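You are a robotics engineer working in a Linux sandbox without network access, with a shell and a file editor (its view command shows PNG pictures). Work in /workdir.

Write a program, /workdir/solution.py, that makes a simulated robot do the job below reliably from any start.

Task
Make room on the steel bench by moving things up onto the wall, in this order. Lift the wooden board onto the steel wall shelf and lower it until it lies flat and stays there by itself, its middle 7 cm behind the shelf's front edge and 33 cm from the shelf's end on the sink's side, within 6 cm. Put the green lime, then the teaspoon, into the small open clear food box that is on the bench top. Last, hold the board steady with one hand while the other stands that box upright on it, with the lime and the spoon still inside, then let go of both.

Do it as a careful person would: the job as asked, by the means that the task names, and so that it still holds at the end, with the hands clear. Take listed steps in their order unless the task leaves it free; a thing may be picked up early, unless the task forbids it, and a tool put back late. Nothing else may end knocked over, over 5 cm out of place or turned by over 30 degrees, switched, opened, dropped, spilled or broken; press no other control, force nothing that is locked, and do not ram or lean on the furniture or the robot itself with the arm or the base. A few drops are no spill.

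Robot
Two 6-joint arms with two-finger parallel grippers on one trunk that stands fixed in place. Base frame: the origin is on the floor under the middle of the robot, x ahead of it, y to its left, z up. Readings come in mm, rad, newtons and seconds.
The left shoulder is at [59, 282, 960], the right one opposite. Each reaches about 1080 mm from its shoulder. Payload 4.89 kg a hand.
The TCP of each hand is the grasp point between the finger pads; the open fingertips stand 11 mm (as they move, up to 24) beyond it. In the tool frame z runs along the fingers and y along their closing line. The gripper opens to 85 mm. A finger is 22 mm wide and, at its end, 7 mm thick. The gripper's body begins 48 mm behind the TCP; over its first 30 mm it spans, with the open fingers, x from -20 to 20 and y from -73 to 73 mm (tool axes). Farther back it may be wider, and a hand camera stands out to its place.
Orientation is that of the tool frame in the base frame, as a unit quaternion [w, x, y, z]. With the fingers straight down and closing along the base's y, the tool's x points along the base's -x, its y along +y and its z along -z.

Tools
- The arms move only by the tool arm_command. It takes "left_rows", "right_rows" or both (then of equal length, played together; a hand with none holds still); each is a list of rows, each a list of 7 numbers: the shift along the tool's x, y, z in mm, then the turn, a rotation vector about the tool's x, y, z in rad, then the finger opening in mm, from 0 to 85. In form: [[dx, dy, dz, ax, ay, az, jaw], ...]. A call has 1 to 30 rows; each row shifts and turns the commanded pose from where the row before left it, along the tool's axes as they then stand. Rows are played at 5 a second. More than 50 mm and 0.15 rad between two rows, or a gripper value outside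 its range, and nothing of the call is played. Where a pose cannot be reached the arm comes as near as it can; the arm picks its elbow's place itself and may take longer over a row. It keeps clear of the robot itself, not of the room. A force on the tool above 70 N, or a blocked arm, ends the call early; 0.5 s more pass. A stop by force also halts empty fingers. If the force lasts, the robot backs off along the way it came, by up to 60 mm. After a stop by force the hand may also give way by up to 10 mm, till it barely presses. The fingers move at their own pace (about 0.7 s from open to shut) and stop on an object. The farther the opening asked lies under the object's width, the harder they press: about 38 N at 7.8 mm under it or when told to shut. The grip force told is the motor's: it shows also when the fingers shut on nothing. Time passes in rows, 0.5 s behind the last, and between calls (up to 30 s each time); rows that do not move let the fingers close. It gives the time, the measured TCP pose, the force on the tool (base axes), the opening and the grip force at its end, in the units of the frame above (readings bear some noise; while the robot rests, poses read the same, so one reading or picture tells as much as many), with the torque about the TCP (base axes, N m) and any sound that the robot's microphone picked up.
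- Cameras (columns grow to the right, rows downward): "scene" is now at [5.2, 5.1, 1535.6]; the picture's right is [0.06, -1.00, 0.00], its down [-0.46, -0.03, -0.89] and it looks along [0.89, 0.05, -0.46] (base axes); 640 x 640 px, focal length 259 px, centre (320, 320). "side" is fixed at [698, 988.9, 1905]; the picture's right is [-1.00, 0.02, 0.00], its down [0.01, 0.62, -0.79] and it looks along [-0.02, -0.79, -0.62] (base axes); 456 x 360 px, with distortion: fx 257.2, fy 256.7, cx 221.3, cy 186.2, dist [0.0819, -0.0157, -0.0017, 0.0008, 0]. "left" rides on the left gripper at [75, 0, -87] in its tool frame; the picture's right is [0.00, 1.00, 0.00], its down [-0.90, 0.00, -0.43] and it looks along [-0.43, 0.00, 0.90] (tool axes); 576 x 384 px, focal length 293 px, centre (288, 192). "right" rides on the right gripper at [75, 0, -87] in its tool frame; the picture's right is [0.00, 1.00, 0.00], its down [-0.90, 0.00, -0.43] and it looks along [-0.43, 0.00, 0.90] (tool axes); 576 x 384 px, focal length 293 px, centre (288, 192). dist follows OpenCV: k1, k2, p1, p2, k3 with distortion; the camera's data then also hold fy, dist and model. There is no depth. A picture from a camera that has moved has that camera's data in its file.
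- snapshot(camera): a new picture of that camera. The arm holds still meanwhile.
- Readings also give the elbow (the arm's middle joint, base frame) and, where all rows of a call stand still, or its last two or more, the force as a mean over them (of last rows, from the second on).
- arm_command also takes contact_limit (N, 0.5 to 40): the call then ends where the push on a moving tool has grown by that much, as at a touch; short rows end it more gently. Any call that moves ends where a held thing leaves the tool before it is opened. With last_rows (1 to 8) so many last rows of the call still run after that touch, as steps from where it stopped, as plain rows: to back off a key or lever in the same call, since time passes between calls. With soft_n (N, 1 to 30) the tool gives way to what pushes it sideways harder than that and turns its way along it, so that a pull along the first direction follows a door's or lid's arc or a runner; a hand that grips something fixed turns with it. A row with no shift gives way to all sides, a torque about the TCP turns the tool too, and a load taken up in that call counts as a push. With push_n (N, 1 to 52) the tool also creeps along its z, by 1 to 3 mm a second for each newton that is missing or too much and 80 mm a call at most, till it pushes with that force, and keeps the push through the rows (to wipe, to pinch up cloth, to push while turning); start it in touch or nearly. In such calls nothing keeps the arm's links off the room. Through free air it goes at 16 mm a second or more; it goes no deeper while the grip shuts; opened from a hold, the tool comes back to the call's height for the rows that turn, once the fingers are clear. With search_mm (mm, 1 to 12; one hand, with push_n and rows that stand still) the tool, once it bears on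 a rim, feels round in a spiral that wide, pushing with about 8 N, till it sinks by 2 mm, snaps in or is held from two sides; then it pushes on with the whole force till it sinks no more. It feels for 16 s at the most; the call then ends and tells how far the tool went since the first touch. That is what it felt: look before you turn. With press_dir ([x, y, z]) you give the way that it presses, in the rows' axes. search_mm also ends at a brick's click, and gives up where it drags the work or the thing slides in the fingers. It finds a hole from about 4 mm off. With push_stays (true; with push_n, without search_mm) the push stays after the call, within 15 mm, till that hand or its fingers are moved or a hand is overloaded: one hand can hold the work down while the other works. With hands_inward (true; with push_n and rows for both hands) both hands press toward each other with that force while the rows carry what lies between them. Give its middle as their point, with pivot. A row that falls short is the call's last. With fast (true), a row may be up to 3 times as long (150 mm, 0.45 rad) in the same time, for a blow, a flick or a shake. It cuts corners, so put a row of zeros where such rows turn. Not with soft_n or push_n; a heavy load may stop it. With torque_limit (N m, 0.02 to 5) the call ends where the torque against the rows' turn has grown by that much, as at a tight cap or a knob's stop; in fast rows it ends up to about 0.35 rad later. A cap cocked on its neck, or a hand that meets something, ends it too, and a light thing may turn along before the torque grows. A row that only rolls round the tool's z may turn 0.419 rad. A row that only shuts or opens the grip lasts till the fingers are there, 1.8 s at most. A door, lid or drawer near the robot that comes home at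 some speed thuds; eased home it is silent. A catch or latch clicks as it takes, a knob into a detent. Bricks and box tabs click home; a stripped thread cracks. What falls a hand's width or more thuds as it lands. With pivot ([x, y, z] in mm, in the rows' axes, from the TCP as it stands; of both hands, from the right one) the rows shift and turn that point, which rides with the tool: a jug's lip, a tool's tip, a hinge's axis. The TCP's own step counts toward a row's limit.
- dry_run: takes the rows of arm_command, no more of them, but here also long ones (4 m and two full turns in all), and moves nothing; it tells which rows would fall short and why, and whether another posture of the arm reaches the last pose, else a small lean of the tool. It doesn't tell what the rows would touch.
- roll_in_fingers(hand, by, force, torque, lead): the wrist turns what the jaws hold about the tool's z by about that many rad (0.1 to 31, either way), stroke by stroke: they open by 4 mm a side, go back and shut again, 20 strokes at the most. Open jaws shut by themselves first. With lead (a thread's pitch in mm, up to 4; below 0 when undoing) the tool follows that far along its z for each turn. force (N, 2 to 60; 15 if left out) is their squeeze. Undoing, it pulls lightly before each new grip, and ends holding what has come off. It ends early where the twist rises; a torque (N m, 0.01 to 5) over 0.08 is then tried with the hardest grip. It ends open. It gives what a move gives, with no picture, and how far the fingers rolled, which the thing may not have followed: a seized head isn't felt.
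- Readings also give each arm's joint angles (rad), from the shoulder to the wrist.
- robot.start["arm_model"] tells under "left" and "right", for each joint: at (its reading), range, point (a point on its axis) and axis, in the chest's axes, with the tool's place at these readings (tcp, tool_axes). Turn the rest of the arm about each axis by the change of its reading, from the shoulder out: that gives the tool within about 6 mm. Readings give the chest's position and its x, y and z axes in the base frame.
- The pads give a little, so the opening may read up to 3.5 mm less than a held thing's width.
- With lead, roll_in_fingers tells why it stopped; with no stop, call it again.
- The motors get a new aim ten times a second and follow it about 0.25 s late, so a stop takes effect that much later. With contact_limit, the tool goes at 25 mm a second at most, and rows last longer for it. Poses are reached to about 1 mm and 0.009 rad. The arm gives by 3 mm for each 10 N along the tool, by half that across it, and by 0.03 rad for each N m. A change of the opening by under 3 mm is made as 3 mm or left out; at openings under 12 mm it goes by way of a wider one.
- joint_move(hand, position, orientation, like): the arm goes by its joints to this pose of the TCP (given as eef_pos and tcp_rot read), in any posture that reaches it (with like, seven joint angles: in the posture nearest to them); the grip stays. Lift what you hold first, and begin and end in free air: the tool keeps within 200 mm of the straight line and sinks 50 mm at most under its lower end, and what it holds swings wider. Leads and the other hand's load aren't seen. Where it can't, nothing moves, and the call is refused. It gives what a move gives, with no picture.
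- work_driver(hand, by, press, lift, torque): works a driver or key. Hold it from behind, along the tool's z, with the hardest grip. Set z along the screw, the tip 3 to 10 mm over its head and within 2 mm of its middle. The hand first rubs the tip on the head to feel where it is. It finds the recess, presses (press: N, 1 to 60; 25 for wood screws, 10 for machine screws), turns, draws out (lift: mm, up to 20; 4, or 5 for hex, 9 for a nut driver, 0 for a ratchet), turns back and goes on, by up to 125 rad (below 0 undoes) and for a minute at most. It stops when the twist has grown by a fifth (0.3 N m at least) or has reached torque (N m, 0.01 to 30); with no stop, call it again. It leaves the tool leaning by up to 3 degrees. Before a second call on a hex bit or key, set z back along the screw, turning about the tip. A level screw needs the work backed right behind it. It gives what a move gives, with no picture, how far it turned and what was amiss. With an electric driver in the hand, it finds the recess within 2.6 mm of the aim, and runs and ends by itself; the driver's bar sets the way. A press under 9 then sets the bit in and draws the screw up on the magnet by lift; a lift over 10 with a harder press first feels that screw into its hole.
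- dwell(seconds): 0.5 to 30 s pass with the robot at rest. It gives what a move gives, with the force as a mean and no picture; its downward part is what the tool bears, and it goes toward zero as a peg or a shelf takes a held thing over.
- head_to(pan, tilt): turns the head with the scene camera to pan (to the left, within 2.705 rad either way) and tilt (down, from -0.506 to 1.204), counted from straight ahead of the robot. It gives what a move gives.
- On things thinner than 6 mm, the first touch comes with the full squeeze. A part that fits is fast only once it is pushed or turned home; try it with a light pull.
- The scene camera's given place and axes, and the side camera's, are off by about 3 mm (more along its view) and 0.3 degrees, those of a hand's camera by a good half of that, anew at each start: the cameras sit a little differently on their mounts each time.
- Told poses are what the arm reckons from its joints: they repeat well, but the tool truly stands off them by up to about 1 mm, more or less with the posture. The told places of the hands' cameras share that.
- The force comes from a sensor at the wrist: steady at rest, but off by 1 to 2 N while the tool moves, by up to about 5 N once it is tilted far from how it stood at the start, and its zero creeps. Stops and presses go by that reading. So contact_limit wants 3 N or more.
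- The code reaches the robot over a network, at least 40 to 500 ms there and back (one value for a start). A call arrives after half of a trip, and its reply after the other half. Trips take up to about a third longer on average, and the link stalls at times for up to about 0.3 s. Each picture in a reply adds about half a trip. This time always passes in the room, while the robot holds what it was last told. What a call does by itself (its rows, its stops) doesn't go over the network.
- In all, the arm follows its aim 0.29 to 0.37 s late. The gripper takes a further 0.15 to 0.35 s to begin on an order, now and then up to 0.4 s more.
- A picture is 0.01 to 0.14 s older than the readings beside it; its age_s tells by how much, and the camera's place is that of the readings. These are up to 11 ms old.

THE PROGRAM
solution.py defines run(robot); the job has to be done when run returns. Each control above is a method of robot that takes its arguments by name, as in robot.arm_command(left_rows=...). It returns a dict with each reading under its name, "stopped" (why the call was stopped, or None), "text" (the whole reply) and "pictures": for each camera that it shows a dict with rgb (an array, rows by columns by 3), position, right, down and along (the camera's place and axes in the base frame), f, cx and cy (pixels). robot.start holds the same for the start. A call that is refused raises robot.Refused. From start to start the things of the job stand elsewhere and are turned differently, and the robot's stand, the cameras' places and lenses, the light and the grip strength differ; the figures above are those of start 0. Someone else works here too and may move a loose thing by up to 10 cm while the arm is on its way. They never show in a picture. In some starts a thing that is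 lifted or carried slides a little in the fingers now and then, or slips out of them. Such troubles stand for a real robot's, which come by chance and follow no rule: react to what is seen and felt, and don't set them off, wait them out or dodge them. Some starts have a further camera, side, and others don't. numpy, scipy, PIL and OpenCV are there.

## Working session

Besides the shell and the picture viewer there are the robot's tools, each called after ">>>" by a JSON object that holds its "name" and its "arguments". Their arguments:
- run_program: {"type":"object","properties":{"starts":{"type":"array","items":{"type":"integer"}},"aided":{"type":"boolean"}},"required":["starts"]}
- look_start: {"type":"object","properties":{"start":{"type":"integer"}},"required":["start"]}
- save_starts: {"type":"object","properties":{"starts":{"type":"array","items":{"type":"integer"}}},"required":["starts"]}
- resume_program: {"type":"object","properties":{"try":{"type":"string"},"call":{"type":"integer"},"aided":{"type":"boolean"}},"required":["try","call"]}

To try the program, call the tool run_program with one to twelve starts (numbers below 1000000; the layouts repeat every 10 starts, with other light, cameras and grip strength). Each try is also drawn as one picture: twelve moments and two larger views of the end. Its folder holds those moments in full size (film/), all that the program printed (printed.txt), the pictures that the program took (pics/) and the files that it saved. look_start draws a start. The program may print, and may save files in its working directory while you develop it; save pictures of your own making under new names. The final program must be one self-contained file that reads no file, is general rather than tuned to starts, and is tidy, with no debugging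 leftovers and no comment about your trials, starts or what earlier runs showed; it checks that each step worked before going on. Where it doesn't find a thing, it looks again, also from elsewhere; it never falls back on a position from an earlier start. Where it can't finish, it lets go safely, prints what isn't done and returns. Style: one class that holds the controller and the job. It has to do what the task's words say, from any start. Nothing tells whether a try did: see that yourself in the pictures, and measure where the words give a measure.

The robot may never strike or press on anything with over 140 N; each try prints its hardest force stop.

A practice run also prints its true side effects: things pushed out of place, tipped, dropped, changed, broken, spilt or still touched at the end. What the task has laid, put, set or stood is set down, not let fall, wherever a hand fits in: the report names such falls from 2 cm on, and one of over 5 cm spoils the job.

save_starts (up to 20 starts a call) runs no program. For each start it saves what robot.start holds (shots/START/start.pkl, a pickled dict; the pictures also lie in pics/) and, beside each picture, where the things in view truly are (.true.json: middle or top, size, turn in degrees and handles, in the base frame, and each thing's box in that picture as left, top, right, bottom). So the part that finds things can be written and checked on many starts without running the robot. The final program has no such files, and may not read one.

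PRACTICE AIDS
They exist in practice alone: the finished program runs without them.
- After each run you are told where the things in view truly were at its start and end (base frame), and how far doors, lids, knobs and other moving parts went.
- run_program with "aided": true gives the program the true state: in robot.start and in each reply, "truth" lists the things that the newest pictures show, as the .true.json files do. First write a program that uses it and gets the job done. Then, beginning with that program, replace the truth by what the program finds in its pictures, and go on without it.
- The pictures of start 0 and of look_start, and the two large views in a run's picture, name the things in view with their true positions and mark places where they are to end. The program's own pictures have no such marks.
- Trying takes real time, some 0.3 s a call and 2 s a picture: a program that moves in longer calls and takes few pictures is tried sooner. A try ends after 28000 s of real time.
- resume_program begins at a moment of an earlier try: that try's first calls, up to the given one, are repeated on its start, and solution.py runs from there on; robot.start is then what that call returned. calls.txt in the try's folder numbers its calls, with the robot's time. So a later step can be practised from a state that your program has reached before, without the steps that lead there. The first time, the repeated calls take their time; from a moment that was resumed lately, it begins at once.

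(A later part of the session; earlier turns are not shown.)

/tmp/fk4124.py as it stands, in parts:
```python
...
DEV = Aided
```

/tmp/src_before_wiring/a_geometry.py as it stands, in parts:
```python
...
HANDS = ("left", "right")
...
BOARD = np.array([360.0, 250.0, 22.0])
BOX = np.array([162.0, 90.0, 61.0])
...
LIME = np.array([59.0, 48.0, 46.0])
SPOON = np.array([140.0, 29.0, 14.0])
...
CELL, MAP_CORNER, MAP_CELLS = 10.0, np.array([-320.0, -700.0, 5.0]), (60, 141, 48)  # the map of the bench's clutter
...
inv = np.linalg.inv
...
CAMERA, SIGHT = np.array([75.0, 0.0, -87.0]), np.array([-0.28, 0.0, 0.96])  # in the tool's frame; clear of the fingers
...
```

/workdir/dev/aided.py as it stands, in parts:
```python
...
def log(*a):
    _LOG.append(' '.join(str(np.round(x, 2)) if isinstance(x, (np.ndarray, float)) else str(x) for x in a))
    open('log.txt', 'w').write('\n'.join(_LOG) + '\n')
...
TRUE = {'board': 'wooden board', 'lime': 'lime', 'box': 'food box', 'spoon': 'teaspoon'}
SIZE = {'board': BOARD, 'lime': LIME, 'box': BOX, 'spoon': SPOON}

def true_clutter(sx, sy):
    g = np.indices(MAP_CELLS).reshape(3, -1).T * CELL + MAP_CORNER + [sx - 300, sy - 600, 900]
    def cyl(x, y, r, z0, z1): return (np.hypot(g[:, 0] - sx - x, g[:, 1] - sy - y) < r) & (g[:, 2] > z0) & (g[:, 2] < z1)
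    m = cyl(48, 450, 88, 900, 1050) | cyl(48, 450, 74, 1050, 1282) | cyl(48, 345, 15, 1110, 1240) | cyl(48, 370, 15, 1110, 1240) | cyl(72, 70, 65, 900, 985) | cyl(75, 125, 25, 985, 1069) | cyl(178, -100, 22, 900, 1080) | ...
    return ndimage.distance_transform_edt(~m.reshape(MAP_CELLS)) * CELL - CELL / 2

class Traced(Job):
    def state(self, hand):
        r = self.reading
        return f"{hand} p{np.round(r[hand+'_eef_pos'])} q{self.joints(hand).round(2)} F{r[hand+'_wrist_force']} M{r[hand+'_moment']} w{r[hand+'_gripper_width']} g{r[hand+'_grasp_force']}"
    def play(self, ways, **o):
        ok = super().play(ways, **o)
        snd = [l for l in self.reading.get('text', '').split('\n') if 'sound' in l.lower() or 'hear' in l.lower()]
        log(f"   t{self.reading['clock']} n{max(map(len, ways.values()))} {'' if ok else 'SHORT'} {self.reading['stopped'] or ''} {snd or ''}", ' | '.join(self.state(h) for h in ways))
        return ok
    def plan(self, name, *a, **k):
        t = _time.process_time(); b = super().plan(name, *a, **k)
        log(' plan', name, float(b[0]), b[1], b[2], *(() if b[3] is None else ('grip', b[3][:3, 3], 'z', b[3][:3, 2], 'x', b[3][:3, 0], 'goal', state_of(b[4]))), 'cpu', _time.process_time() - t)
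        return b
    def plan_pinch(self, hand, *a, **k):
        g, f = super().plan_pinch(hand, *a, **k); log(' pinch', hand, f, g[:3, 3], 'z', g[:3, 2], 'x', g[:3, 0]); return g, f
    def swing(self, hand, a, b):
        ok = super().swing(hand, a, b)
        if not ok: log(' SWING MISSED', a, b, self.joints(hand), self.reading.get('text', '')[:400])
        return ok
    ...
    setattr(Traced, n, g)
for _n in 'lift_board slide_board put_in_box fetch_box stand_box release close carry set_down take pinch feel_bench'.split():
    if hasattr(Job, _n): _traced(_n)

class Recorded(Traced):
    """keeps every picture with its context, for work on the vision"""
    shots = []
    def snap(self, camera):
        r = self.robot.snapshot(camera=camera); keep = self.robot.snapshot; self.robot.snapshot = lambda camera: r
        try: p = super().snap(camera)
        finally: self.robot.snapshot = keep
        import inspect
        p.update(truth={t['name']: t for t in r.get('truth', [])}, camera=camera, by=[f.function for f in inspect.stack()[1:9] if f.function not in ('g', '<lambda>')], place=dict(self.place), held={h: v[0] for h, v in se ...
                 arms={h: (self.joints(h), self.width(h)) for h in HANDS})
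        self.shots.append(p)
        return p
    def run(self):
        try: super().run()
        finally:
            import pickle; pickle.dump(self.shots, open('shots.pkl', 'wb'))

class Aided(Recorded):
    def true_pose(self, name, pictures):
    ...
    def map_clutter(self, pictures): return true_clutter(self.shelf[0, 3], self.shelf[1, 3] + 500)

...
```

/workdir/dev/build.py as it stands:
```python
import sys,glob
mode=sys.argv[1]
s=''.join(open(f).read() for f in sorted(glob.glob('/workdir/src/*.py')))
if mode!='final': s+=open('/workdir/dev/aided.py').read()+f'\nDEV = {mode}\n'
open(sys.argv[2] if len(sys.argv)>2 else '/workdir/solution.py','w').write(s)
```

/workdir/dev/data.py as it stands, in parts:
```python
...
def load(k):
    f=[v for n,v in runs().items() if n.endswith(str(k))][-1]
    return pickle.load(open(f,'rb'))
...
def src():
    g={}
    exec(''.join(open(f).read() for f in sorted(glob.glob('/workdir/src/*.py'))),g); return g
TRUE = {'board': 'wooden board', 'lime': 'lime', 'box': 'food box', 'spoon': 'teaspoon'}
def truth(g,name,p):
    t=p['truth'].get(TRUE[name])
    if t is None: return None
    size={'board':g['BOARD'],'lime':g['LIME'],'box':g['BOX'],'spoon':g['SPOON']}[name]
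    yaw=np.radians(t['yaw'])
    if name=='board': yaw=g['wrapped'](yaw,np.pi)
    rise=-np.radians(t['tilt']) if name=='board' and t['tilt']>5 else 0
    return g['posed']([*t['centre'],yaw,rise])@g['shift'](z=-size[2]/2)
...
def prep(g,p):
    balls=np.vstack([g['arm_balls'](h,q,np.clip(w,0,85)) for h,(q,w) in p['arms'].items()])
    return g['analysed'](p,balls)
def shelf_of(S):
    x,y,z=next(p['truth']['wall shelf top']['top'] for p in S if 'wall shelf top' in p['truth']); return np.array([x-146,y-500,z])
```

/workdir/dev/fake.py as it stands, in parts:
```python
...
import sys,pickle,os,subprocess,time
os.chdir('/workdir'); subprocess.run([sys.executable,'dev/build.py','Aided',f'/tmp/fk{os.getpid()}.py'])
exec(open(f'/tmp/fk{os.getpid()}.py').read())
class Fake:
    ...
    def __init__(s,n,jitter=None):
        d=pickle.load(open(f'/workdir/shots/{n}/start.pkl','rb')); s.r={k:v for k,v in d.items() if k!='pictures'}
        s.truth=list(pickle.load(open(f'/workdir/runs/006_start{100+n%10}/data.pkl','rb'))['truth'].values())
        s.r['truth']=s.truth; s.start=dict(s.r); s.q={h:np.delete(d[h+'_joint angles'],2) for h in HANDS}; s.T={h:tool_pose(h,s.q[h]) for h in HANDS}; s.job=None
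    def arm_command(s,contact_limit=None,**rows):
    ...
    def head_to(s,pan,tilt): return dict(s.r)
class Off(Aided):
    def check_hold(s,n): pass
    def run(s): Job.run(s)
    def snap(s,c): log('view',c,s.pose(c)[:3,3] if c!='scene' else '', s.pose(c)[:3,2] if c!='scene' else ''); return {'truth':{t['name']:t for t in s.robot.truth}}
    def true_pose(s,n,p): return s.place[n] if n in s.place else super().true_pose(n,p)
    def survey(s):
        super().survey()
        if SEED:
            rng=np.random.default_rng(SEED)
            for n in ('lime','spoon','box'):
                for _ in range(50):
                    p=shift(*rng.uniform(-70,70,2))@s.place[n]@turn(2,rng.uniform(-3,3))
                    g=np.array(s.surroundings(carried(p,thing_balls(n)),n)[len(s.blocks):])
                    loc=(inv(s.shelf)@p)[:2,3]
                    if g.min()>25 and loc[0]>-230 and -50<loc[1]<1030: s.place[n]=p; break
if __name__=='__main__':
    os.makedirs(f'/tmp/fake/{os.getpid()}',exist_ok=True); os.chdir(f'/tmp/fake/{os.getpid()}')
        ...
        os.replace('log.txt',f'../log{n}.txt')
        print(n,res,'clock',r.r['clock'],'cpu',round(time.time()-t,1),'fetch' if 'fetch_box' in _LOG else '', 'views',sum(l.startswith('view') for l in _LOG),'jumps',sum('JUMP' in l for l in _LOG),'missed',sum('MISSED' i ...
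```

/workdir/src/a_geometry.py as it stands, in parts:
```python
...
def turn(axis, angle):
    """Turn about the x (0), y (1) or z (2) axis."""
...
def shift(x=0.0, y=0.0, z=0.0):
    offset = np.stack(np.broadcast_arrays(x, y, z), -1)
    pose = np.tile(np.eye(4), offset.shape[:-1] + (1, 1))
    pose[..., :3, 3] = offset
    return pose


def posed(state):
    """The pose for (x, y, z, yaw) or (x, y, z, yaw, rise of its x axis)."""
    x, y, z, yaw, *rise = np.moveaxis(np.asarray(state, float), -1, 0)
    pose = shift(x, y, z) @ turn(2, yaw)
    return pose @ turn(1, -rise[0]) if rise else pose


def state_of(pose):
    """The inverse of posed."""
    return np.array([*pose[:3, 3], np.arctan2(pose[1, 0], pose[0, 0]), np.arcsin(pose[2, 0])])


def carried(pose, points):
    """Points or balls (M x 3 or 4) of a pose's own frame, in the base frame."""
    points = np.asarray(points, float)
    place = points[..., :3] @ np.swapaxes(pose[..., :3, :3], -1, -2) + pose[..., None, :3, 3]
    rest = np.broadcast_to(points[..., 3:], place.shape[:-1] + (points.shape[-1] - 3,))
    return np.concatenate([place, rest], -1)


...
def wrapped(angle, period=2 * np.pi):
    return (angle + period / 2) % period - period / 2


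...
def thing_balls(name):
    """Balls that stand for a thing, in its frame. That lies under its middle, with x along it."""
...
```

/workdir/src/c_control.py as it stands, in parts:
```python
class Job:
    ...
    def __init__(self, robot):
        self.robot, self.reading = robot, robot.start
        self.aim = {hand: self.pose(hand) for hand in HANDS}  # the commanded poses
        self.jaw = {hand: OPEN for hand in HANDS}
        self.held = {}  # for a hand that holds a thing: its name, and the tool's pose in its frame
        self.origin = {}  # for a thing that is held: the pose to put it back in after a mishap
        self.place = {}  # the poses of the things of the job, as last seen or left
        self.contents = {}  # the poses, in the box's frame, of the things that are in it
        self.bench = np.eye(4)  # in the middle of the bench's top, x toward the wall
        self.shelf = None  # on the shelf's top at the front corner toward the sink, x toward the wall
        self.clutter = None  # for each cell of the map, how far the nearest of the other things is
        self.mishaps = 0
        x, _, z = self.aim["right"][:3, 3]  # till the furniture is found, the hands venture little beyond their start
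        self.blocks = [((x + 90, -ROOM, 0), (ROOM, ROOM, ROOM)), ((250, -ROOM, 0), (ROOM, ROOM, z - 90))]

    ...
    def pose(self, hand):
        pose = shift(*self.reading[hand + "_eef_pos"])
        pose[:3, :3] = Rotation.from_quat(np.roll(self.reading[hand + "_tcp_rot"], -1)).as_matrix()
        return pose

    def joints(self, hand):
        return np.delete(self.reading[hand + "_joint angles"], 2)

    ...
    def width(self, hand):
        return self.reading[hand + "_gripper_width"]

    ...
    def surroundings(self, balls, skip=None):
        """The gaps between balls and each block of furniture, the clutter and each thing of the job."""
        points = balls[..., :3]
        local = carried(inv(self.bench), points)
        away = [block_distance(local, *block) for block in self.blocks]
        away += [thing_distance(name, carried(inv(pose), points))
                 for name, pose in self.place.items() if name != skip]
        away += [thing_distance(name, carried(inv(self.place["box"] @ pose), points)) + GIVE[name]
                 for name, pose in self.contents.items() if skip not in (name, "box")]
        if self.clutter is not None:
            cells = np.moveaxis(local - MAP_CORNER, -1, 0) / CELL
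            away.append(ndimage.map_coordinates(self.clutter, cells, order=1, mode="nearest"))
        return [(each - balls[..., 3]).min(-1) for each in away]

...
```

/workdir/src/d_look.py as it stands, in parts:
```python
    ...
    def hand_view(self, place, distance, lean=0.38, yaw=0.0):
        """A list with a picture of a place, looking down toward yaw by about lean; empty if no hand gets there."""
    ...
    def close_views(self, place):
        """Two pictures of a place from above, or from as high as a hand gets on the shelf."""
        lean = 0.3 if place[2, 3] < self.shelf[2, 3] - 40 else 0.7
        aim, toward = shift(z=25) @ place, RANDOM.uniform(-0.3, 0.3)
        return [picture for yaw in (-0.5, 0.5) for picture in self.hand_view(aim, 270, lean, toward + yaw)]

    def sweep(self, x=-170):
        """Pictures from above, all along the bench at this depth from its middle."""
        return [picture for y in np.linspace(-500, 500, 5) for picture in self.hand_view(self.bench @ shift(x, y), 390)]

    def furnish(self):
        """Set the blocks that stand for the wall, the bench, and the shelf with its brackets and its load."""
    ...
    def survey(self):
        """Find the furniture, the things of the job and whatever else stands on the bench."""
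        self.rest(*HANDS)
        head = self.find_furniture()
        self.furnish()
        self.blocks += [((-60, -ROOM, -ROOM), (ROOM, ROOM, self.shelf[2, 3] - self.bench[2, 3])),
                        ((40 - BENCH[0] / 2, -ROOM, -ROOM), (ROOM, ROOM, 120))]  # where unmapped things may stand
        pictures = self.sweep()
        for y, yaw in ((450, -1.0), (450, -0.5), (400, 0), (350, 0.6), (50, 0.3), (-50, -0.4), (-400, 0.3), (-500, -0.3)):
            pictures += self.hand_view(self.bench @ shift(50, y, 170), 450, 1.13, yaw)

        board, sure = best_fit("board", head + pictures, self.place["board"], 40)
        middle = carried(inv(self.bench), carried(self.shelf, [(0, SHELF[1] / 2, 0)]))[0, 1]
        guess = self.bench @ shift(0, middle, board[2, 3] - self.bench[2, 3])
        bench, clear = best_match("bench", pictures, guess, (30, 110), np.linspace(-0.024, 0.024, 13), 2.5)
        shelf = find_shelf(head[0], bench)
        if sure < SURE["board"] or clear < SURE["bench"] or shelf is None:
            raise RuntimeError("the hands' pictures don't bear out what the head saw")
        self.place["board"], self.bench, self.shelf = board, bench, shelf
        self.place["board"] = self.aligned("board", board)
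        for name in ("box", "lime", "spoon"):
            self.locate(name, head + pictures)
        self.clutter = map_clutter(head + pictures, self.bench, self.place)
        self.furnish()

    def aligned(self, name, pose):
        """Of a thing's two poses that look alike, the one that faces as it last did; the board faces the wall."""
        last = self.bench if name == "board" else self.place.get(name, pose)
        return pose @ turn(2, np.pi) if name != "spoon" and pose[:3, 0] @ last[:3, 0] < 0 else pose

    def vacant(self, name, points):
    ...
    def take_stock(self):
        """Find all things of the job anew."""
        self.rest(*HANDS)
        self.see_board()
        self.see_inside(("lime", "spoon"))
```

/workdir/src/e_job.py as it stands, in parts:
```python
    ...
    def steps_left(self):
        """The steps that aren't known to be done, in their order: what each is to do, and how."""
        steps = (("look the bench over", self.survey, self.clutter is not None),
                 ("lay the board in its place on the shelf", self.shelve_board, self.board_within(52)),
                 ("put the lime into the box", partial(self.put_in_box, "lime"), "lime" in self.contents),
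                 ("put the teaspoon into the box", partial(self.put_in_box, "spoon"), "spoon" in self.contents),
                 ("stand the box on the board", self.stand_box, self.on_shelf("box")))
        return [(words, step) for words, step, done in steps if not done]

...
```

```bash
cd /workdir && python - <<'E'
s=open('dev/aided.py').read()
a=s.index('def true_clutter'); b=s.index('class Traced'); s=s[:a]+s[b:]
s=s.replace("SIZE = {'board': BOARD, 'lime': LIME, 'box': BOX, 'spoon': SPOON}\n","")
s=s.replace("'lift_board slide_board put_in_box fetch_box stand_box release close carry set_down take pinch feel_bench'","'lift_board slide_board put_in_box ready_box stand_box release close carry lower take pinch feel_bench let_go take_stock locate see_inside draw_board_out lay_board_back still_there'")
a=s.index('class Recorded')
s=s[:a]+'''def true_pose(name, pictures):
    t = next((p['truth'][TRUE[name]] for p in pictures[::-1] if TRUE[name] in p.get('truth', {})), None)
    if t is None: return None
    return posed([*t['centre'], np.radians(t['yaw'])]) @ shift(z=-SIZES[name][2] / 2)
def _err(name, pose, pictures):
    t = true_pose(name, pictures) if name in TRUE else None
    if t is None: return state_of(pose)[:4]
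    d = state_of(pose) - state_of(t); d[3] = np.degrees(wrapped(d[3], 2 * np.pi if name == 'spoon' else np.pi))
    if name in ('box', 'spoon'): d[2] = 0
    return 'err ' + str(d[:4].round().astype(int))
_match, _fit, _spoon = best_match, best_fit, spoon_in
def best_match(name, pictures, *a):
    p, s = _match(name, pictures, *a)
    if not _quiet: log(' match', name, len(pictures), float(s), _err(name, p, pictures))
    return p, s
def best_fit(name, pictures, *a):
    p, s = _fit(name, pictures, *a); log(' fit', name, len(pictures), float(s), _err(name, p, pictures)); return p, s
_quiet = []
def spoon_in(box, pictures):
    _quiet.append(1); p, s = _spoon(box, pictures); _quiet.clear(); log(' inside spoon', len(pictures), float(s), _err('spoon', p, pictures)); return p, s
_print = print
def print(*a): log('PRINT', *a); _print(*a)

class Recorded(Traced):
    """keeps every picture with its context, for work on the vision"""
    shots = []
    def snap(self, camera):
        r = self.robot.snapshot(camera=camera); keep = self.robot.snapshot; self.robot.snapshot = lambda camera: r
        try: p = super().snap(camera)
        finally: self.robot.snapshot = keep
        import inspect
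        p.update(truth={t['name']: t for t in r.get('truth', [])}, camera=camera, by=[f.function for f in inspect.stack()[1:12] if f.function not in ('g', '<lambda>', '<listcomp>')], place=dict(self.place), held={h: v[0] for h, v in self.held.items()}, clock=self.reading['clock'], inside=list(self.contents),
                 arms={h: (self.joints(h), self.width(h)) for h in HANDS}, bench=self.bench)
        self.shots.append({k: v for k, v in p.items() if k not in ('free', 'light', 'board', 'lime', 'plain')})
        log(' view', len(self.shots) - 1, camera, p['position'].round(), p['along'].round(2))
        return p
    def survey(self):
        super().survey(); log('surveyed bench', state_of(self.bench)[:4], 'shelf', state_of(self.shelf)[:3])
    def run(self):
        try: super().run()
        finally:
            import pickle; pickle.dump(self.shots, open('shots.pkl', 'wb'))

def run(robot):
    try: DEV(robot).run()
    except Exception:
        log(_tb.format_exc()); print(_tb.format_exc()[-150:])
'''
open('dev/aided.py','w').write(s)

f=open('dev/fake.py').read()
f=f.replace("'Aided',f'/tmp","'Recorded',f'/tmp")
a=f.index('class Off'); b=f.index("if __name__")
f=f[:a]+'''class Off(Traced):
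    def holds(s,h): return True
    def squeeze(s,h): return 20
    def snap(s,c):
        if c!='scene': T=s.pose(c)@SIGHT; log('view',c,(T[:3,3]-s.bench[:3,3]).round(),T[:3,2])
        return {'truth':{t['name']:t for t in s.robot.truth}}
    def see(s,n,pictures,near=None):
        if pictures and n not in s.place: s.place[n]=true_pose(n,pictures)
        return bool(pictures)
    def see_inside(s,names):
        s.close_views(s.place['box'])
        for n in names:
            if n in s.place: s.contents[n]=inv(s.place['box'])@s.place.pop(n)
    def find_furniture(s):
        p=[s.snap('scene')]; x,y,z=p[0]['truth']['wall shelf top']['top']; s.shelf=shift(x-146,y-500,z); s.bench=shift(x-146,y,900)
        s.place['board']=s.aligned('board',true_pose('board',p)); G=globals()
        G['best_fit']=lambda *a:(s.place['board'],1); G['best_match']=lambda *a:(s.bench,1); G['find_shelf']=lambda *a:s.shelf
        G['map_clutter']=lambda *a:np.load(f'/tmp/clutter{s.robot.n}.npy')
        return p
    def survey(s):
        super().survey()
        if SEED:
            rng=np.random.default_rng(SEED)
            for n in ('board','lime','spoon','box'):
                for _ in range(50):
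                    p=shift(*rng.uniform(-70,70,2))@s.place[n]@turn(2,rng.uniform(-3,3)*(0.07 if n=='board' else 1))
                    g=np.array(s.surroundings(carried(p,thing_balls(n)),n)[len(s.blocks):])
                    loc=(inv(s.bench)@p)[:2,3]
                    if g.min()>25 and loc[0]>-230 and abs(loc[1])<540: s.place[n]=p; break
    def locate(s,n,pictures=()):
        if n=='board': s.place[n]=s.last_goal
        super().locate(n,pictures)
    def plan(s,n,*a,**k):
        b=super().plan(n,*a,**k); s.last_goal=b[4]; return b
'''+f[b:]
f=f.replace("s.r['truth']=s.truth;","s.n=n%10; s.r['truth']=s.truth;").replace("'fetch' if 'fetch_box' in _LOG else ''","'takes',sum(l.startswith('take ') for l in _LOG),'mishaps',j.mishaps")
open('dev/fake.py','w').write(f)
E
cat > dev/clutters.py <<'E'
import sys,time; sys.path.insert(0,'/workdir/dev')
from data import *
g=src(); globals().update({k:v for k,v in g.items() if not k.startswith('__')})
for k in map(int,sys.argv[1:]):
    S=[prep(g,p) for p in load(k) if 'survey' in p['by']]; sh=shelf_of(S)
    B=shift(sh[0],sh[1]+500,900); places={n:next(truth(g,n,p) for p in S if TRUE[n] in p['truth']) for n in TRUE}
    np.save(f'/tmp/clutter{k%10}.npy',map_clutter(S,B,places))
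E
export OMP_NUM_THREADS=1; python dev/clutters.py 110 111 112 113 114 & python dev/clutters.py 115 116 117 118 119; wait; dev/fakes
```

```text
Done.
Traceback (most recent call last):
  File "/workdir/dev/fake.py", line 70, in <module>
    print(n,res,'clock',r.r['clock'],'cpu',round(time.time()-t,1),'takes',sum(l.startswith('take ') for l in _LOG),'mishaps',j.mishaps, 'views',sum(l.startswith('view') for l in _LOG),'jumps',sum('JUMP' in l for l in _LOG),'missed',sum('MISSED' in l for l in _LOG),flush=True)
    ~~~~~^^^^^^^^^^^^^^^^^^^^^^^^^^^^^^^^^^^^^^^^^^^^^^^^^^^^^^^^^^^^^^^^^^^^^^^^^^^^^^^^^^^^^^^^^^^^^^^^^^^^^^^^^^^^^^^^^^^^^^^^^^^^^^^^^^^^^^^^^^^^^^^^^^^^^^^^^^^^^^^^^^^^^^^^^^^^^^^^^^^^^^^^^^^^^^^^^^^^^^^^^^^^^^^^^^^^^^^^^^^^^^^^^^^^^^^^^^^^^^^^^^^^^^^^^^^^^^^^^^^^^^^^^^^
TypeError: print() got an unexpected keyword argument 'flush'
Done.
Traceback (most recent call last):
  File "/workdir/dev/fake.py", line 70, in <module>
    print(n,res,'clock',r.r['clock'],'cpu',round(time.time()-t,1),'takes',sum(l.startswith('take ') for l in _LOG),'mishaps',j.mishaps, 'views',sum(l.startswith('view') for l in _LOG),'jumps',sum('JUMP' in l for l in _LOG),'missed',sum('MISSED' in l for l in _LOG),flush=True)
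    ~~~~~^^^^^^^^^^^^^^^^^^^^^^^^^^^^^^^^^^^^^^^^^^^^^^^^^^^^^^^^^^^^^^^^^^^^^^^^^^^^^^^^^^^^^^^^^^^^^^^^^^^^^^^^^^^^^^^^^^^^^^^^^^^^^^^^^^^^^^^^^^^^^^^^^^^^^^^^^^^^^^^^^^^^^^^^^^^^^^^^^^^^^^^^^^^^^^^^^^^^^^^^^^^^^^^^^^^^^^^^^^^^^^^^^^^^^^^^^^^^^^^^^^^^^^^^^^^^^^^^^^^^^^^^^^^
TypeError: print() got an unexpected keyword argument 'flush'
```

```bash
cd /workdir && sed -i "s/def print(\*a): log('PRINT', \*a); _print(\*a)/def print(*a, **k): log('PRINT', *a); _print(*a, **k)/" dev/aided.py && dev/fakes; grep "^view" /tmp/fake/log2.txt; echo;  grep "^view" /tmp/fake/log0.txt | tail -12; grep -h " plan " /tmp/fake/log{5,8}.txt | cut -c1-60
```

```text
Done.
0 ok clock 444.2 cpu 32.2 takes 3 mishaps 0 views 26 jumps 0 missed 0
Done.
1 ok clock 401.6 cpu 35.5 takes 3 mishaps 0 views 26 jumps 0 missed 0
Done.
2 ok clock 498.4 cpu 67.1 takes 4 mishaps 0 views 27 jumps 0 missed 0
Done.
3 ok clock 528.3 cpu 35.8 takes 4 mishaps 0 views 29 jumps 0 missed 0
Done.
4 ok clock 485.7 cpu 28.9 takes 4 mishaps 0 views 29 jumps 0 missed 0
Done.
5 ok clock 496.9 cpu 36.1 takes 4 mishaps 0 views 29 jumps 0 missed 0
Done.
6 ok clock 520.8 cpu 37.4 takes 4 mishaps 0 views 29 jumps 0 missed 0
Done.
7 ok clock 496.1 cpu 33.1 takes 4 mishaps 0 views 29 jumps 0 missed 0
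Done.
8 ok clock 528.9 cpu 31.6 takes 4 mishaps 0 views 29 jumps 0 missed 0
Mishap: no hand can take the lime where it has to go.
Done.
9 ok clock 407.1 cpu 26.2 takes 3 mishaps 1 views 23 jumps 0 missed 0
view right [-315. -500.  362.] [ 0.37 -0.   -0.93]
view right [-315. -250.  362.] [ 0.37 -0.   -0.93]
view left [-315.    0.  362.] [ 0.37  0.   -0.93]
view left [-315.  250.  363.] [ 0.37  0.   -0.93]
view left [-315.  500.  363.] [ 0.37  0.   -0.93]
view left [-307.  645.  362.] [ 0.79 -0.43 -0.43]
view left [-286.  120.  362.] [ 0.75  0.51 -0.43]
view left [-339.  -70.  362.] [ 0.86  0.27 -0.43]
view left [-325.  109.  362.] [ 0.83 -0.35 -0.43]
view right [-267. -499.  473.] [ 0.7   0.22 -0.68]
view right [-307. -390.  421.] [ 0.79 -0.25 -0.56]
view right [-445. -329.   11.] [0.71 0.7  0.  ]
view left [-291.   29.  190.] [ 0.21  0.23 -0.95]
view right [-107. -121.  231.] [ 0.26 -0.13 -0.96]
view right [-105. -182.  231.] [ 0.25  0.15 -0.96]
view right [  -0. -566.  161.] [-0.01  0.28 -0.96]
view right [   8. -203.  188.] [-0.14  0.24 -0.96]
view right [-112. -133.  231.] [ 0.28 -0.08 -0.96]
view right [ -98. -193.  231.] [ 0.22  0.2  -0.96]
view left [-185.  479.  136.] [ 0.3  -0.49 -0.82]
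view left [ -51. -126.  233.] [ 0.19 -0.05 -0.98]
view right [-112. -137.  231.] [ 0.29 -0.06 -0.96]
view right [ -95. -195.  231.] [ 0.21  0.21 -0.96]
view left [-187.   30.  521.] [ 0.7  -0.71 -0.  ]
view right [-148. -263.  149.] [ 0.52  0.43 -0.74]
view right [-133. -167.  764.] [ 0.62 -0.16 -0.76]
view right [-132. -364.  703.] [ 0.62  0.57 -0.54]

view right [-132. -359.  161.] [-0.2  -0.19 -0.96]
view right [-117.  102.  188.] [-0.14 -0.24 -0.96]
view left [-248.   82.  282.] [ 0.27 -0.12 -0.96]
view left [-242.    5.  282.] [ 0.25  0.16 -0.96]
view left [-135.  490.  168.] [-0.13  0.02 -0.99]
view left [-292.  100.  152.] [ 0.7  -0.23 -0.67]
view left [-236.  101.  282.] [ 0.22 -0.19 -0.96]
view left [-252.   26.  282.] [ 0.28  0.08 -0.96]
view left [-187.   30.  521.] [ 0.7  -0.71 -0.  ]
view right [-268.   36.  211.] [ 0.66 -0.26 -0.71]
view right [-175. -102.  735.] [ 0.69 -0.31 -0.66]
view right [-155. -241.  764.] [ 0.61  0.21 -0.76]
 plan box 65.31 right False grip [ 0. 42. 59.] z [-0.68 -0.1
 plan lime 63.17 right False grip [ 0.  0. 29.] z [ 0.  0. -
 plan spoon 114.76 left False grip [-14.91   0.    26.59] z 
 plan box 18.11 left False grip [ -0. -42.  59.] z [-0.    0
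 plan lime 63.17 right False grip [ 0.  0. 29.] z [ 0.  0. -
 plan box 67.24 right False grip [-36. -42.  59.] z [ 0.43  
 plan spoon 182.6 left False grip [ 1.09  0.   26.59] z [ 0.
 plan spoon 182.6 left False grip [ 1.09  0.   26.59] z [ 0.
 plan box 70.94 right False grip [-36. -42.  59.] z [ 0.43  
 plan box 70.94 right False grip [-36. -42.  59.] z [ 0.43  
 plan box 70.94 right False grip [-36. -42.  59.] z [ 0.43  
 plan box 70.02 right False grip [18. 42. 59.] z [-0.68 -0.1
 plan lime 66.37 right False grip [ 0.  0. 29.] z [-0.  0. -
 plan spoon 115.02 left False grip [-14.91   0.    26.59] z 
 plan box 17.8 left False grip [ 0. 42. 59.] z [ 0.   -0.15 
 plan lime 66.37 right False grip [ 0.  0. 29.] z [-0.  0. -
 plan box 81.95 right False grip [36. 42. 59.] z [ 0.78 -0.0
 plan spoon 184.33 left False grip [ 1.09  0.   26.59] z [ 0
 plan spoon 184.33 left False grip [ 1.09  0.   26.59] z [ 0
 plan box 83.35 right False grip [36. 42. 59.] z [ 0.78 -0.0
 plan box 83.35 right False grip [36. 42. 59.] z [ 0.78 -0.0
 plan box 97.97 right False grip [36. 42. 59.] z [ 0.78 -0.0
```

```bash
cd /workdir && grep "^view\| plan\|PRINT" /tmp/fake/log9.txt | cut -c1-150; for n in 1 3 6; do echo; grep "^view" /tmp/fake/log$n.txt | sed -n 6,13p; done
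```

```text
view right [-315. -500.  362.] [ 0.37 -0.   -0.93]
view right [-315. -250.  362.] [ 0.37 -0.   -0.93]
view right [-315.    0.  362.] [ 0.37 -0.   -0.93]
view left [-314.  250.  361.] [ 0.37  0.   -0.93]
view left [-314.  500.  361.] [ 0.37  0.   -0.93]
view left [-213.  861.  400.] [ 0.49 -0.76 -0.43]
view left [-307.  645.  361.] [ 0.79 -0.43 -0.43]
view left [-357.  400.  361.] [ 0.9   0.   -0.43]
view left [-286.  120.  361.] [ 0.75  0.51 -0.43]
view right [-339.  -70.  362.] [ 0.86  0.27 -0.43]
view left [-324.  108.  361.] [ 0.83 -0.35 -0.43]
view right [-339. -520.  362.] [ 0.86  0.27 -0.43]
view right [-339. -380.  362.] [ 0.86 -0.27 -0.43]
view right [-471. -159.   11.] [ 0.86 -0.51  0.  ]
 plan box 51.38 right False grip [-18.  42.  59.] z [ 0.87 -0.07 -0.49] x [0.5  0.13 0.86] goal [ 835.   -215.   1432.      0.39    0.  ] cpu 0.43
 plan lime inf None None cpu 0.15
 plan box 65.96 right False grip [-18.  42.  59.] z [ 0.87 -0.07 -0.49] x [0.5  0.13 0.86] goal [ 835.   -215.   1432.      0.39    0.  ] cpu 0.44
 plan lime inf None None cpu 0.15
 plan box 44.29 right False grip [-18.  42.  59.] z [ 0.87 -0.07 -0.49] x [0.5  0.13 0.86] goal [ 835.   -215.   1432.      0.39    0.  ] cpu 0.5
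 plan lime inf None None cpu 0.13
 plan box 109.51 right False grip [-36. -42.  59.] z [ 0.78  0.09 -0.61] x [-0.62  0.12 -0.77] goal [ 835. -215. 1432.    0.    0.] cpu 0.37
 plan lime inf None None cpu 0.15
 plan box 44.07 right False grip [-18. -42.  59.] z [ 0.87  0.07 -0.49] x [ 0.5  -0.13  0.86] goal [ 835.   -215.   1432.     -0.39    0.  ] cpu 0.46
 plan lime inf None None cpu 0.15
 plan box 44.2 right False grip [-18.  42.  59.] z [ 0.87 -0.07 -0.49] x [0.5  0.13 0.86] goal [ 835.   -215.   1432.      0.39    0.  ] cpu 0.46
 plan lime inf None None cpu 0.14
 plan box 44.13 right False grip [-18.  42.  59.] z [ 0.87 -0.07 -0.49] x [0.5  0.13 0.86] goal [ 835.   -215.   1432.      0.39    0.  ] cpu 0.42
 plan lime inf None None cpu 0.11
 plan box 44.69 right False grip [-18.  42.  59.] z [ 0.87 -0.07 -0.49] x [0.5  0.13 0.86] goal [ 835.   -215.   1432.      0.39    0.  ] cpu 0.49
 plan lime inf None None cpu 0.14
 plan box 45.11 right False grip [-18. -42.  59.] z [ 0.87  0.07 -0.49] x [ 0.5  -0.13  0.86] goal [ 835.   -215.   1432.     -0.39    0.  ] cpu 0.44
 plan lime inf None None cpu 0.12
 plan box 44.46 right False grip [-18.  42.  59.] z [ 0.87 -0.07 -0.49] x [0.5  0.13 0.86] goal [ 835.   -215.   1432.      0.39    0.  ] cpu 0.43
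 plan lime inf None None cpu 0.11
 plan box 44.12 right False grip [-18. -42.  59.] z [ 0.87  0.07 -0.49] x [ 0.5  -0.13  0.86] goal [ 835.   -215.   1432.     -0.39    0.  ] cpu 0.33
 plan lime inf None None cpu 0.13
 plan box 44.31 right False grip [-18.  42.  59.] z [ 0.87 -0.07 -0.49] x [0.5  0.13 0.86] goal [ 835.   -215.   1432.      0.39    0.  ] cpu 0.4
 plan lime inf None None cpu 0.12
 plan box 16.78 left False grip [ -0. -42.  59.] z [-0.    0.15 -0.99] x [ 1. -0. -0.] goal [630.   -80.   900.     0.52   0.  ] cpu 0.48
view left [-81. 214. 188.] [-0.31 -0.05 -0.95]
view right [-237.   -6.  283.] [ 0.25 -0.16 -0.96]
view right [-243.  -83.  283.] [ 0.27  0.12 -0.96]
 plan lime inf None None cpu 0.12
PRINT Mishap: no hand can take the lime where it has to go.
view right [-228.    5.  283.] [ 0.21 -0.2  -0.96]
view right [-248.  -69.  283.] [ 0.29  0.07 -0.96]
 plan box 57.7 right False grip [-18.  42.  59.] z [ 0.78 -0.09 -0.61] x [0.62 0.12 0.77] goal [ 810.   -215.   1432.      0.39    0.  ] cpu 0.3
 plan box 53.03 right False grip [-18.  42.  59.] z [ 0.87 -0.07 -0.49] x [0.5  0.13 0.86] goal [ 835.   -215.   1432.      0.39    0.  ] cpu 0.31
view left [-201.   30.  520.] [ 0.7  -0.71 -0.  ]
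 plan box 56.85 right False grip [-18.  42.  59.] z [ 0.87 -0.07 -0.49] x [0.5  0.13 0.86] goal [ 835.   -215.   1432.      0.39    0.  ] cpu 0.39
view right [-248.  -28.  211.] [ 0.66  0.26 -0.71]
view right [-152. -106.  735.] [ 0.69 -0.29 -0.66]
view right [-128. -245.  764.] [ 0.6   0.22 -0.76]
PRINT Done.

view left [-214.  861.  401.] [ 0.49 -0.76 -0.43]
view left [-307.  645.  362.] [ 0.79 -0.43 -0.43]
view left [-324.  400.  421.] [ 0.83  0.   -0.56]
view left [-286.  120.  362.] [ 0.75  0.51 -0.43]
view left [-339.  -70.  362.] [ 0.86  0.27 -0.43]
view left [-325.  108.  362.] [ 0.83 -0.35 -0.43]
view right [-297. -613.  362.] [ 0.77  0.47 -0.43]
view right [-339. -380.  362.] [ 0.86 -0.27 -0.43]

view left [-183.  813.  299.] [ 0.52 -0.81 -0.29]
view left [-307.  645.  362.] [ 0.79 -0.43 -0.43]
view left [-324.  400.  421.] [ 0.83  0.   -0.56]
view left [-286.  120.  362.] [ 0.75  0.51 -0.43]
view left [-339.  -70.  362.] [ 0.86  0.27 -0.43]
view left [-325.  108.  362.] [ 0.83 -0.35 -0.43]
view right [-261. -496.  324.] [ 0.86  0.27 -0.43]
view right [-339. -380.  362.] [ 0.86 -0.27 -0.43]

view left [-215.  861.  401.] [ 0.49 -0.76 -0.43]
view left [-308.  645.  362.] [ 0.79 -0.43 -0.43]
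view left [-324.  400.  421.] [ 0.83  0.   -0.56]
view left [-286.  120.  362.] [ 0.75  0.51 -0.43]
view left [-338.  -70.  362.] [ 0.86  0.27 -0.43]
view left [-324.  108.  362.] [ 0.83 -0.35 -0.43]
view right [-339. -520.  362.] [ 0.86  0.27 -0.43]
view right [-339. -379.  362.] [ 0.86 -0.27 -0.43]
```

```bash
cd /workdir && cat > /tmp/t.py <<'E'
import sys; sys.path.insert(0,'/workdir/dev')
from data import *
g=src(); globals().update({k:v for k,v in g.items() if not k.startswith('__')})
np.set_printoptions(suppress=True,precision=0,linewidth=200)
for k in range(110,120):
    S=load(k); sh=shelf_of(S); B=shift(sh[0],sh[1]+500,900); c=np.load(f'/tmp/clutter{k%10}.npy'); o=[]
    for n in ('lime','spoon','box'):
        P=inv(B)@next(truth(g,n,p) for p in S if TRUE[n] in p['truth'])
        o+=[n,P[:2,3],round(float(ndimage.map_coordinates(c,((P[:3,3]+(0,0,30)-MAP_CORNER)/CELL)[:,None],order=1)[0]))]
    print(k,*o)
E
python /tmp/t.py
```

```text
110 lime [-187. -410.] 252 spoon [-199.  503.] 141 box [-175.   49.] 157
111 lime [-193. -446.] 273 spoon [-179.  451.] 111 box [-130.   48.] 124
112 lime [  -3. -491.] 115 spoon [-144.  390.] 66 box [-218.   87.] 130
113 lime [-214. -467.] 292 spoon [-92. 238.] 169 box [-261.  307.] 228
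114 lime [ -40. -516.] 166 spoon [-119.   87.] 111 box [-43. 302.] 95
115 lime [-269. -575.] 392 spoon [ 46. 285.] 78 box [-136.  170.] 154
116 lime [-202. -509.] 321 spoon [-185.  416.] 119 box [-225.  211.] 247
117 lime [ -34. -385.] 116 spoon [-110.  401.] 50 box [-124.  106.] 119
118 lime [-202. -517.] 322 spoon [ 43. 257.] 65 box [-183.  297.] 180
119 lime [  56. -401.] 24 spoon [-186.  463.] 118 box [-174.  213.] 208
```

```bash
cd /workdir && python - <<'E'
def sub(path, old, new, count=1):
    s=open(path).read(); assert old in s,(path,old); open(path,'w').write(s.replace(old,new,count))
D='/workdir/src/d_look.py'
sub(D,'''        for name in ("box", "lime", "spoon"):
            self.locate(name, head + pictures)
        self.clutter = map_clutter(head + pictures, self.bench, self.place)
        self.furnish()
''','''        self.clutter = map_clutter(head + pictures, self.bench, self.place)
        self.furnish()
        pictures += head + self.sweep(80, 320, 0.15)  # with the rough map the hands can venture under the shelf
        for name in ("box", "lime", "spoon"):
            self.locate(name, pictures)
        self.clutter = map_clutter(pictures, self.bench, self.place)
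        self.surveyed = True
''')
sub(D,'''    def sweep(self, x=-170):
        """Pictures from above, all along the bench at this depth from its middle."""
        return [picture for y in np.linspace(-500, 500, 5) for picture in self.hand_view(self.bench @ shift(x, y), 390)]
''','''    def sweep(self, x=-170, distance=390, lean=0.38):
        """Pictures from above, all along the bench at this depth from its middle."""
        return [picture for y in np.linspace(-500, 500, 5)
                for picture in self.hand_view(self.bench @ shift(x, y), distance, lean)]
''')
sub('/workdir/src/c_control.py','        self.mishaps = 0\n','        self.surveyed, self.mishaps = False, 0\n')
sub('/workdir/src/e_job.py','self.survey, self.clutter is not None)','self.survey, self.surveyed)')
sub('/workdir/src/e_job.py','''                    if self.clutter is not None:
                        self.take_stock()''','''                    if self.surveyed:
                        self.take_stock()''')
E
python dev/build.py Recorded
```

```text
(no output)
```

>>> {"name": "run_program", "arguments": {"starts": [129,122], "aided": true}}

```text
start 129: the program ran to its end; ended at 1873 s after 640 calls; force stops 0; side effects: none; picture: runs/017_start129/film.png
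truly, at the start (base frame, mm): wooden board middle [610.0, -217.0, 911.0], turned 180.0 degrees; wall shelf top top [946.0, -30.0, 1410.0], turned -90.0 degrees; lime middle [856.0, -431.0, 923.0], turned 59.0 degrees; food box middle [626.0, 183.0, 930.0], turned 37.0 degrees; teaspoon middle [614.0, 433.0, 907.0], turned 53.0 degrees; board top [610.0, -217.0, 922.0], turned 180.0 degrees; blender lid middle [848.0, 420.0, 1262.0], turned -90.0 degrees; blender speed dial middle [755.0, 420.0, 985.0], turned to 0.0 degrees (shut 0.0, open 120.0); blender jug middle [848.0, 395.0, 1153.0], turned -90.0 degrees; blender drive middle [848.0, 420.0, 1046.0], turned to -0.0 degrees (shut 0.0, open 180.0); blender middle [848.0, 420.0, 975.0], turned -90.0 degrees; oregano jar middle [898.0, 300.0, 1460.0], turned -83.0 degrees; paprika jar middle [898.0, 230.0, 1460.0], turned -76.0 degrees
truly, at the end (base frame, mm): wooden board middle [865.0, -193.0, 1421.0], turned -175.0 degrees; wall shelf top top [946.0, -30.0, 1410.0], turned -90.0 degrees; lime middle [838.0, -199.0, 1459.0], turned 98.0 degrees; food box middle [816.0, -216.0, 1462.0], turned 27.0 degrees; teaspoon middle [809.0, -213.0, 1469.0], turned -142.0 degrees; board top [865.0, -193.0, 1432.0], turned -175.0 degrees
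truly, parts that move: blender speed dial turns from 0 (shut) to 120 (open) degrees: 0 at the start, 0 to 0 on the way, 0 at the end; blender drive turns from 0 (shut) to 180 (open) degrees: -0 at the start, -0 to -0 on the way, -0 at the end
Mishap: the fingers met something on their way to the board.
Mishap: the fingers met something on their way to the board.
Mishap: the fingers met something on their way to the board.
Mishap: the fingers met something on their way to the board.
Mishap: the board isn't to be seen.
Mishap: the board isn't to be seen.
Mishap: the board isn't to be seen.
Mishap: the board isn't to be seen.
Mishap: the board isn't to be seen.
Mishap: the board isn't to be seen.
Mishap: the board isn't to be seen.
Mishap: the board isn't to be seen.
Not confirmed.

start 122: the program ran to its end; ended at 525 s after 164 calls; force stops 0; side effects: blender jug was pushed out of place; picture: runs/017_start122/film.png
truly, at the start (base frame, mm): wooden board middle [360.0, -117.0, 911.0], turned 180.0 degrees; wall shelf top top [696.0, 70.0, 1410.0], turned -90.0 degrees; lime middle [547.0, -421.0, 923.0], turned -88.0 degrees; food box middle [332.0, 157.0, 930.0], turned 75.0 degrees; teaspoon middle [406.0, 460.0, 907.0], turned -75.0 degrees; board top [360.0, -117.0, 922.0], turned 180.0 degrees; blender lid middle [598.0, 520.0, 1262.0], turned -90.0 degrees; blender jug middle [598.0, 495.0, 1153.0], turned -90.0 degrees; chilli jar middle [648.0, 260.0, 1460.0], turned -69.0 degrees; paprika jar middle [648.0, 330.0, 1460.0], turned -76.0 degrees; pestle middle [625.0, 174.0, 994.0], turned -94.0 degrees; blender speed dial middle [505.0, 520.0, 985.0], turned to 0.0 degrees (shut 0.0, open 120.0); oregano jar middle [648.0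, 400.0, 1460.0], turned -83.0 degrees; blender drive middle [598.0, 520.0, 1046.0], turned to -0.0 degrees (shut 0.0, open 180.0); lid middle [648.0, 260.0, 1504.0], turned -69.0 degrees; lid middle [648.0, 330.0, 1504.0], turned -76.0 degrees
truly, at the end (base frame, mm): wooden board middle [352.0, -119.0, 911.0], turned 179.0 degrees; wall shelf top top [696.0, 70.0, 1410.0], turned -90.0 degrees; lime middle [547.0, -421.0, 923.0], turned -88.0 degrees; food box middle [332.0, 157.0, 930.0], turned 75.0 degrees; teaspoon middle [406.0, 460.0, 907.0], turned -75.0 degrees; board top [352.0, -119.0, 922.0], turned 179.0 degrees; blender lid middle [615.0, 517.0, 1262.0], turned -140.0 degrees; blender jug middle [603.0, 496.0, 1153.0], turned -124.0 degrees; blender speed dial middle [505.0, 520.0, 985.0], turned to 0.0 degrees (shut 0.0, open 120.0); cumin jar middle [648.0, 470.0, 1460.0], turned -90.0 degrees; blender middle [598.0, 520.0, 975.0], turned -90.0 degrees; oregano jar middle [648.0, 400.0, 1460.0], turned -83.0 degrees; lid middle [648.0, 470.0, 1504.0], turned -90.0 degrees; paprika jar middle [648.0, 330.0, 1460.0], turned -76.0 degrees; lid middle [648.0, 400.0, 1504.0], turned -83.0 degrees; lid middle [648.0, 330.0, 1504.0], turned -76.0 degrees
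truly, parts that move: blender speed dial turns from 0 (shut) to 120 (open) degrees: 0 at the start, 0 to 0 on the way, 0 at the end; blender drive turns from 0 (shut) to 180 (open) degrees: -0 at the start, -0 to -0 on the way, -0 at the end
Mishap: the board could not be tipped up.
Mishap: the board could not be tipped up.
Mishap: the right arm found no way.
Mishap: the right arm found no way.
Mishap: the right arm found no way.
Mishap: the right arm found no way.
Mishap: the right arm found no way.
Mishap: the right arm found no way.
Mishap: the right arm found no way.
Mishap: the right arm found no way.
Mishap: the right arm found no way.
Mishap: the right arm found no way.
Mishap: the right arm found no way.
Mishap: the right arm found no way.
Mishap: the right arm found no way.
The arms are not back at rest: the right arm found no way.
Not done: lay the board in its place on the shelf; put the lime into the box; put the teaspoon into the box; stand the box on the board.
```

```bash
cd /workdir && grep -v "^   t\| plan \|^ view" runs/017_start129/log.txt | cut -c1-120 | head -120
```

```text
 fit board 1 0.97 err [-5 -6  7 -1]
 match bench 1 0.2 [790.87 -38.91 907.39  -0.01]
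 match shelf 1 0.5 [ 790.9   -35.91 1396.39    1.56]
 fit board 14 0.97 err [ 0 -1 -1  0]
 match bench 13 0.18 [795.93 -32.39 898.87  -0.  ]
 match shelf 1 0.49 [ 795.9   -38.39 1396.87    1.57]
locate box
 match box 19 0.26 err [-2  3  0 -1]
locate lime
 fit lime 19 0.9 err [-1 -1  0  2]
locate spoon
 match spoon 19 0.87 err [ 1  3  0 -1]
surveyed bench [795.93 -32.39 898.87  -0.  ] shelf [ 800.28 -538.69 1410.77]
draw_board_out
lift_board
 pinch right True [-155.18  -84.77   11.  ] z [ 0.93 -0.37  0.  ] x [ 0.37  0.93 -0.  ]
 pinch left False [  8.42 114.35  11.  ] z [ 0.78 -0.62  0.  ] x [ 0.62  0.78 -0.  ]
pinch right [-155.18  -84.77   11.      1.2    -0.  ]
 fit board 2 0.95 err [ 0 -8 -1  0]
close right board
pinch left [  8.42 114.35  11.     0.9   -0.  ]
PRINT Mishap: the fingers met something on their way to the board.
let_go
lay_board_back [ 610.16 -225.36  899.21    0.      0.  ]
release right
take_stock
 fit board 1 0.93 err [-3 -7  1  0]
see_inside
 match box 2 0.52 err [ 2  2  0 -1]
 fit lime 2 0.0 err [-228  616    3  -23]
 inside spoon 2 0.22 err [  23 -269    0 -177]
 match box 2 0.5 err [ 2  2  0 -1]
 fit lime 2 0.0 err [-228  616    3  -23]
 inside spoon 2 0.2 err [  31 -263    0  -31]
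locate lime
 fit lime 2 0.92 err [ 0 -1 -1 -4]
locate spoon
 match spoon 2 0.91 err [ 1  3  0 -1]
draw_board_out
lift_board
 pinch right True [-152.69  -81.97   11.  ] z [ 0.97 -0.25  0.  ] x [ 0.25  0.97 -0.  ]
 pinch left False [  8.42 114.35  11.  ] z [ 0.78 -0.62  0.  ] x [-0.62 -0.78  0.  ]
pinch right [-152.69  -81.97   11.      1.32   -0.  ]
 fit board 2 0.95 err [ 0 -7 -1  0]
close right board
pinch left [  8.42 114.35  11.    -2.24   0.  ]
PRINT Mishap: the fingers met something on their way to the board.
let_go
lay_board_back [ 615.87 -232.84  899.21   -0.03    0.  ]
release right
take_stock
 fit board 1 0.93 err [-2 -8  1 -1]
see_inside
 match box 2 0.52 err [ 2  2  0 -1]
 fit lime 2 0.0 err [-228  616    3  -23]
 inside spoon 2 0.28 err [  31 -263    0  -11]
 match box 2 0.51 err [ 2  2  0 -1]
 fit lime 2 0.0 err [-228  616    3  -23]
 inside spoon 2 0.24 err [  31 -263    0  -11]
locate lime
 fit lime 2 0.92 err [ 0 -1 -1 -3]
locate spoon
 match spoon 2 0.92 err [ 1  3  0 -1]
draw_board_out
locate board
 fit board 2 0.99 err [ 0 -1  1  0]
lift_board
 pinch right True [-152.69  -81.97   11.  ] z [ 0.97 -0.25  0.  ] x [-0.25 -0.97  0.  ]
 pinch left False [  9.11 111.29  11.  ] z [ 0.72 -0.7   0.  ] x [-0.7  -0.72  0.  ]
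pinch right [-152.69  -81.97   11.     -1.82    0.  ]
 fit board 2 0.91 err [-2 -7 -1  0]
close right board
pinch left [  9.11 111.29  11.    -2.34   0.  ]
PRINT Mishap: the fingers met something on their way to the board.
let_go
lay_board_back [ 604.28 -232.1   899.35   -0.04    0.  ]
release right
take_stock
 fit board 1 0.93 err [-3 -7  1  0]
see_inside
 match box 2 0.49 err [ 2  2  0 -1]
 fit lime 2 0.0 err [-228  616    3  -23]
 inside spoon 2 0.2 err [  27 -266    0  -31]
 match box 2 0.52 err [ 2  2  0 -1]
 fit lime 2 0.0 err [-228  616    3  -23]
 inside spoon 2 0.29 err [  31 -263    0  -17]
locate lime
 fit lime 2 0.92 err [-1  0  1 -6]
locate spoon
 match spoon 2 0.91 err [ 1  3  0 -1]
draw_board_out
lift_board
 pinch right True [-152.69  -51.97   11.  ] z [ 0.97 -0.25  0.  ] x [-0.25 -0.97  0.  ]
 pinch left False [  8.42 114.35  11.  ] z [ 0.78 -0.62  0.  ] x [ 0.62  0.78 -0.  ]
pinch right [-152.69  -51.97   11.     -1.82    0.  ]
 fit board 2 0.92 err [-1 -6 -1  0]
close right board
pinch left [  8.42 114.35  11.     0.9   -0.  ]
PRINT Mishap: the fingers met something on their way to the board.
let_go
lay_board_back [ 606.05 -232.55  899.35   -0.05    0.  ]
release right
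take_stock
 fit board 1 0.94 err [-3 -7  1 -1]
see_inside
 match box 2 0.51 err [ 2  2  0 -1]
 fit lime 2 0.0 err [-228  616    3  -23]
 inside spoon 2 0.2 err [  18 -273    0  176]
 match box 2 0.52 err [ 2  2  0 -1]
 fit lime 2 0.0 err [-228  616    3  -23]
 inside spoon 2 0.23 err [  31 -263    0  -11]
locate lime
 fit lime 2 0.93 err [ 0 -1 -1 -4]
locate spoon
 match spoon 2 0.89 err [0 1 0 3]
draw_board_out
lift_board
 pinch right True [-152.69  -81.97   11.  ] z [ 0.97 -0.25  0.  ] x [ 0.25  0.97 -0.  ]
 pinch left False [  9.   108.38  11.  ] z [ 0.64 -0.76  0.  ] x [ 0.76  0.64 -0.  ]
pinch right [-152.69  -81.97   11.      1.32   -0.  ]
```

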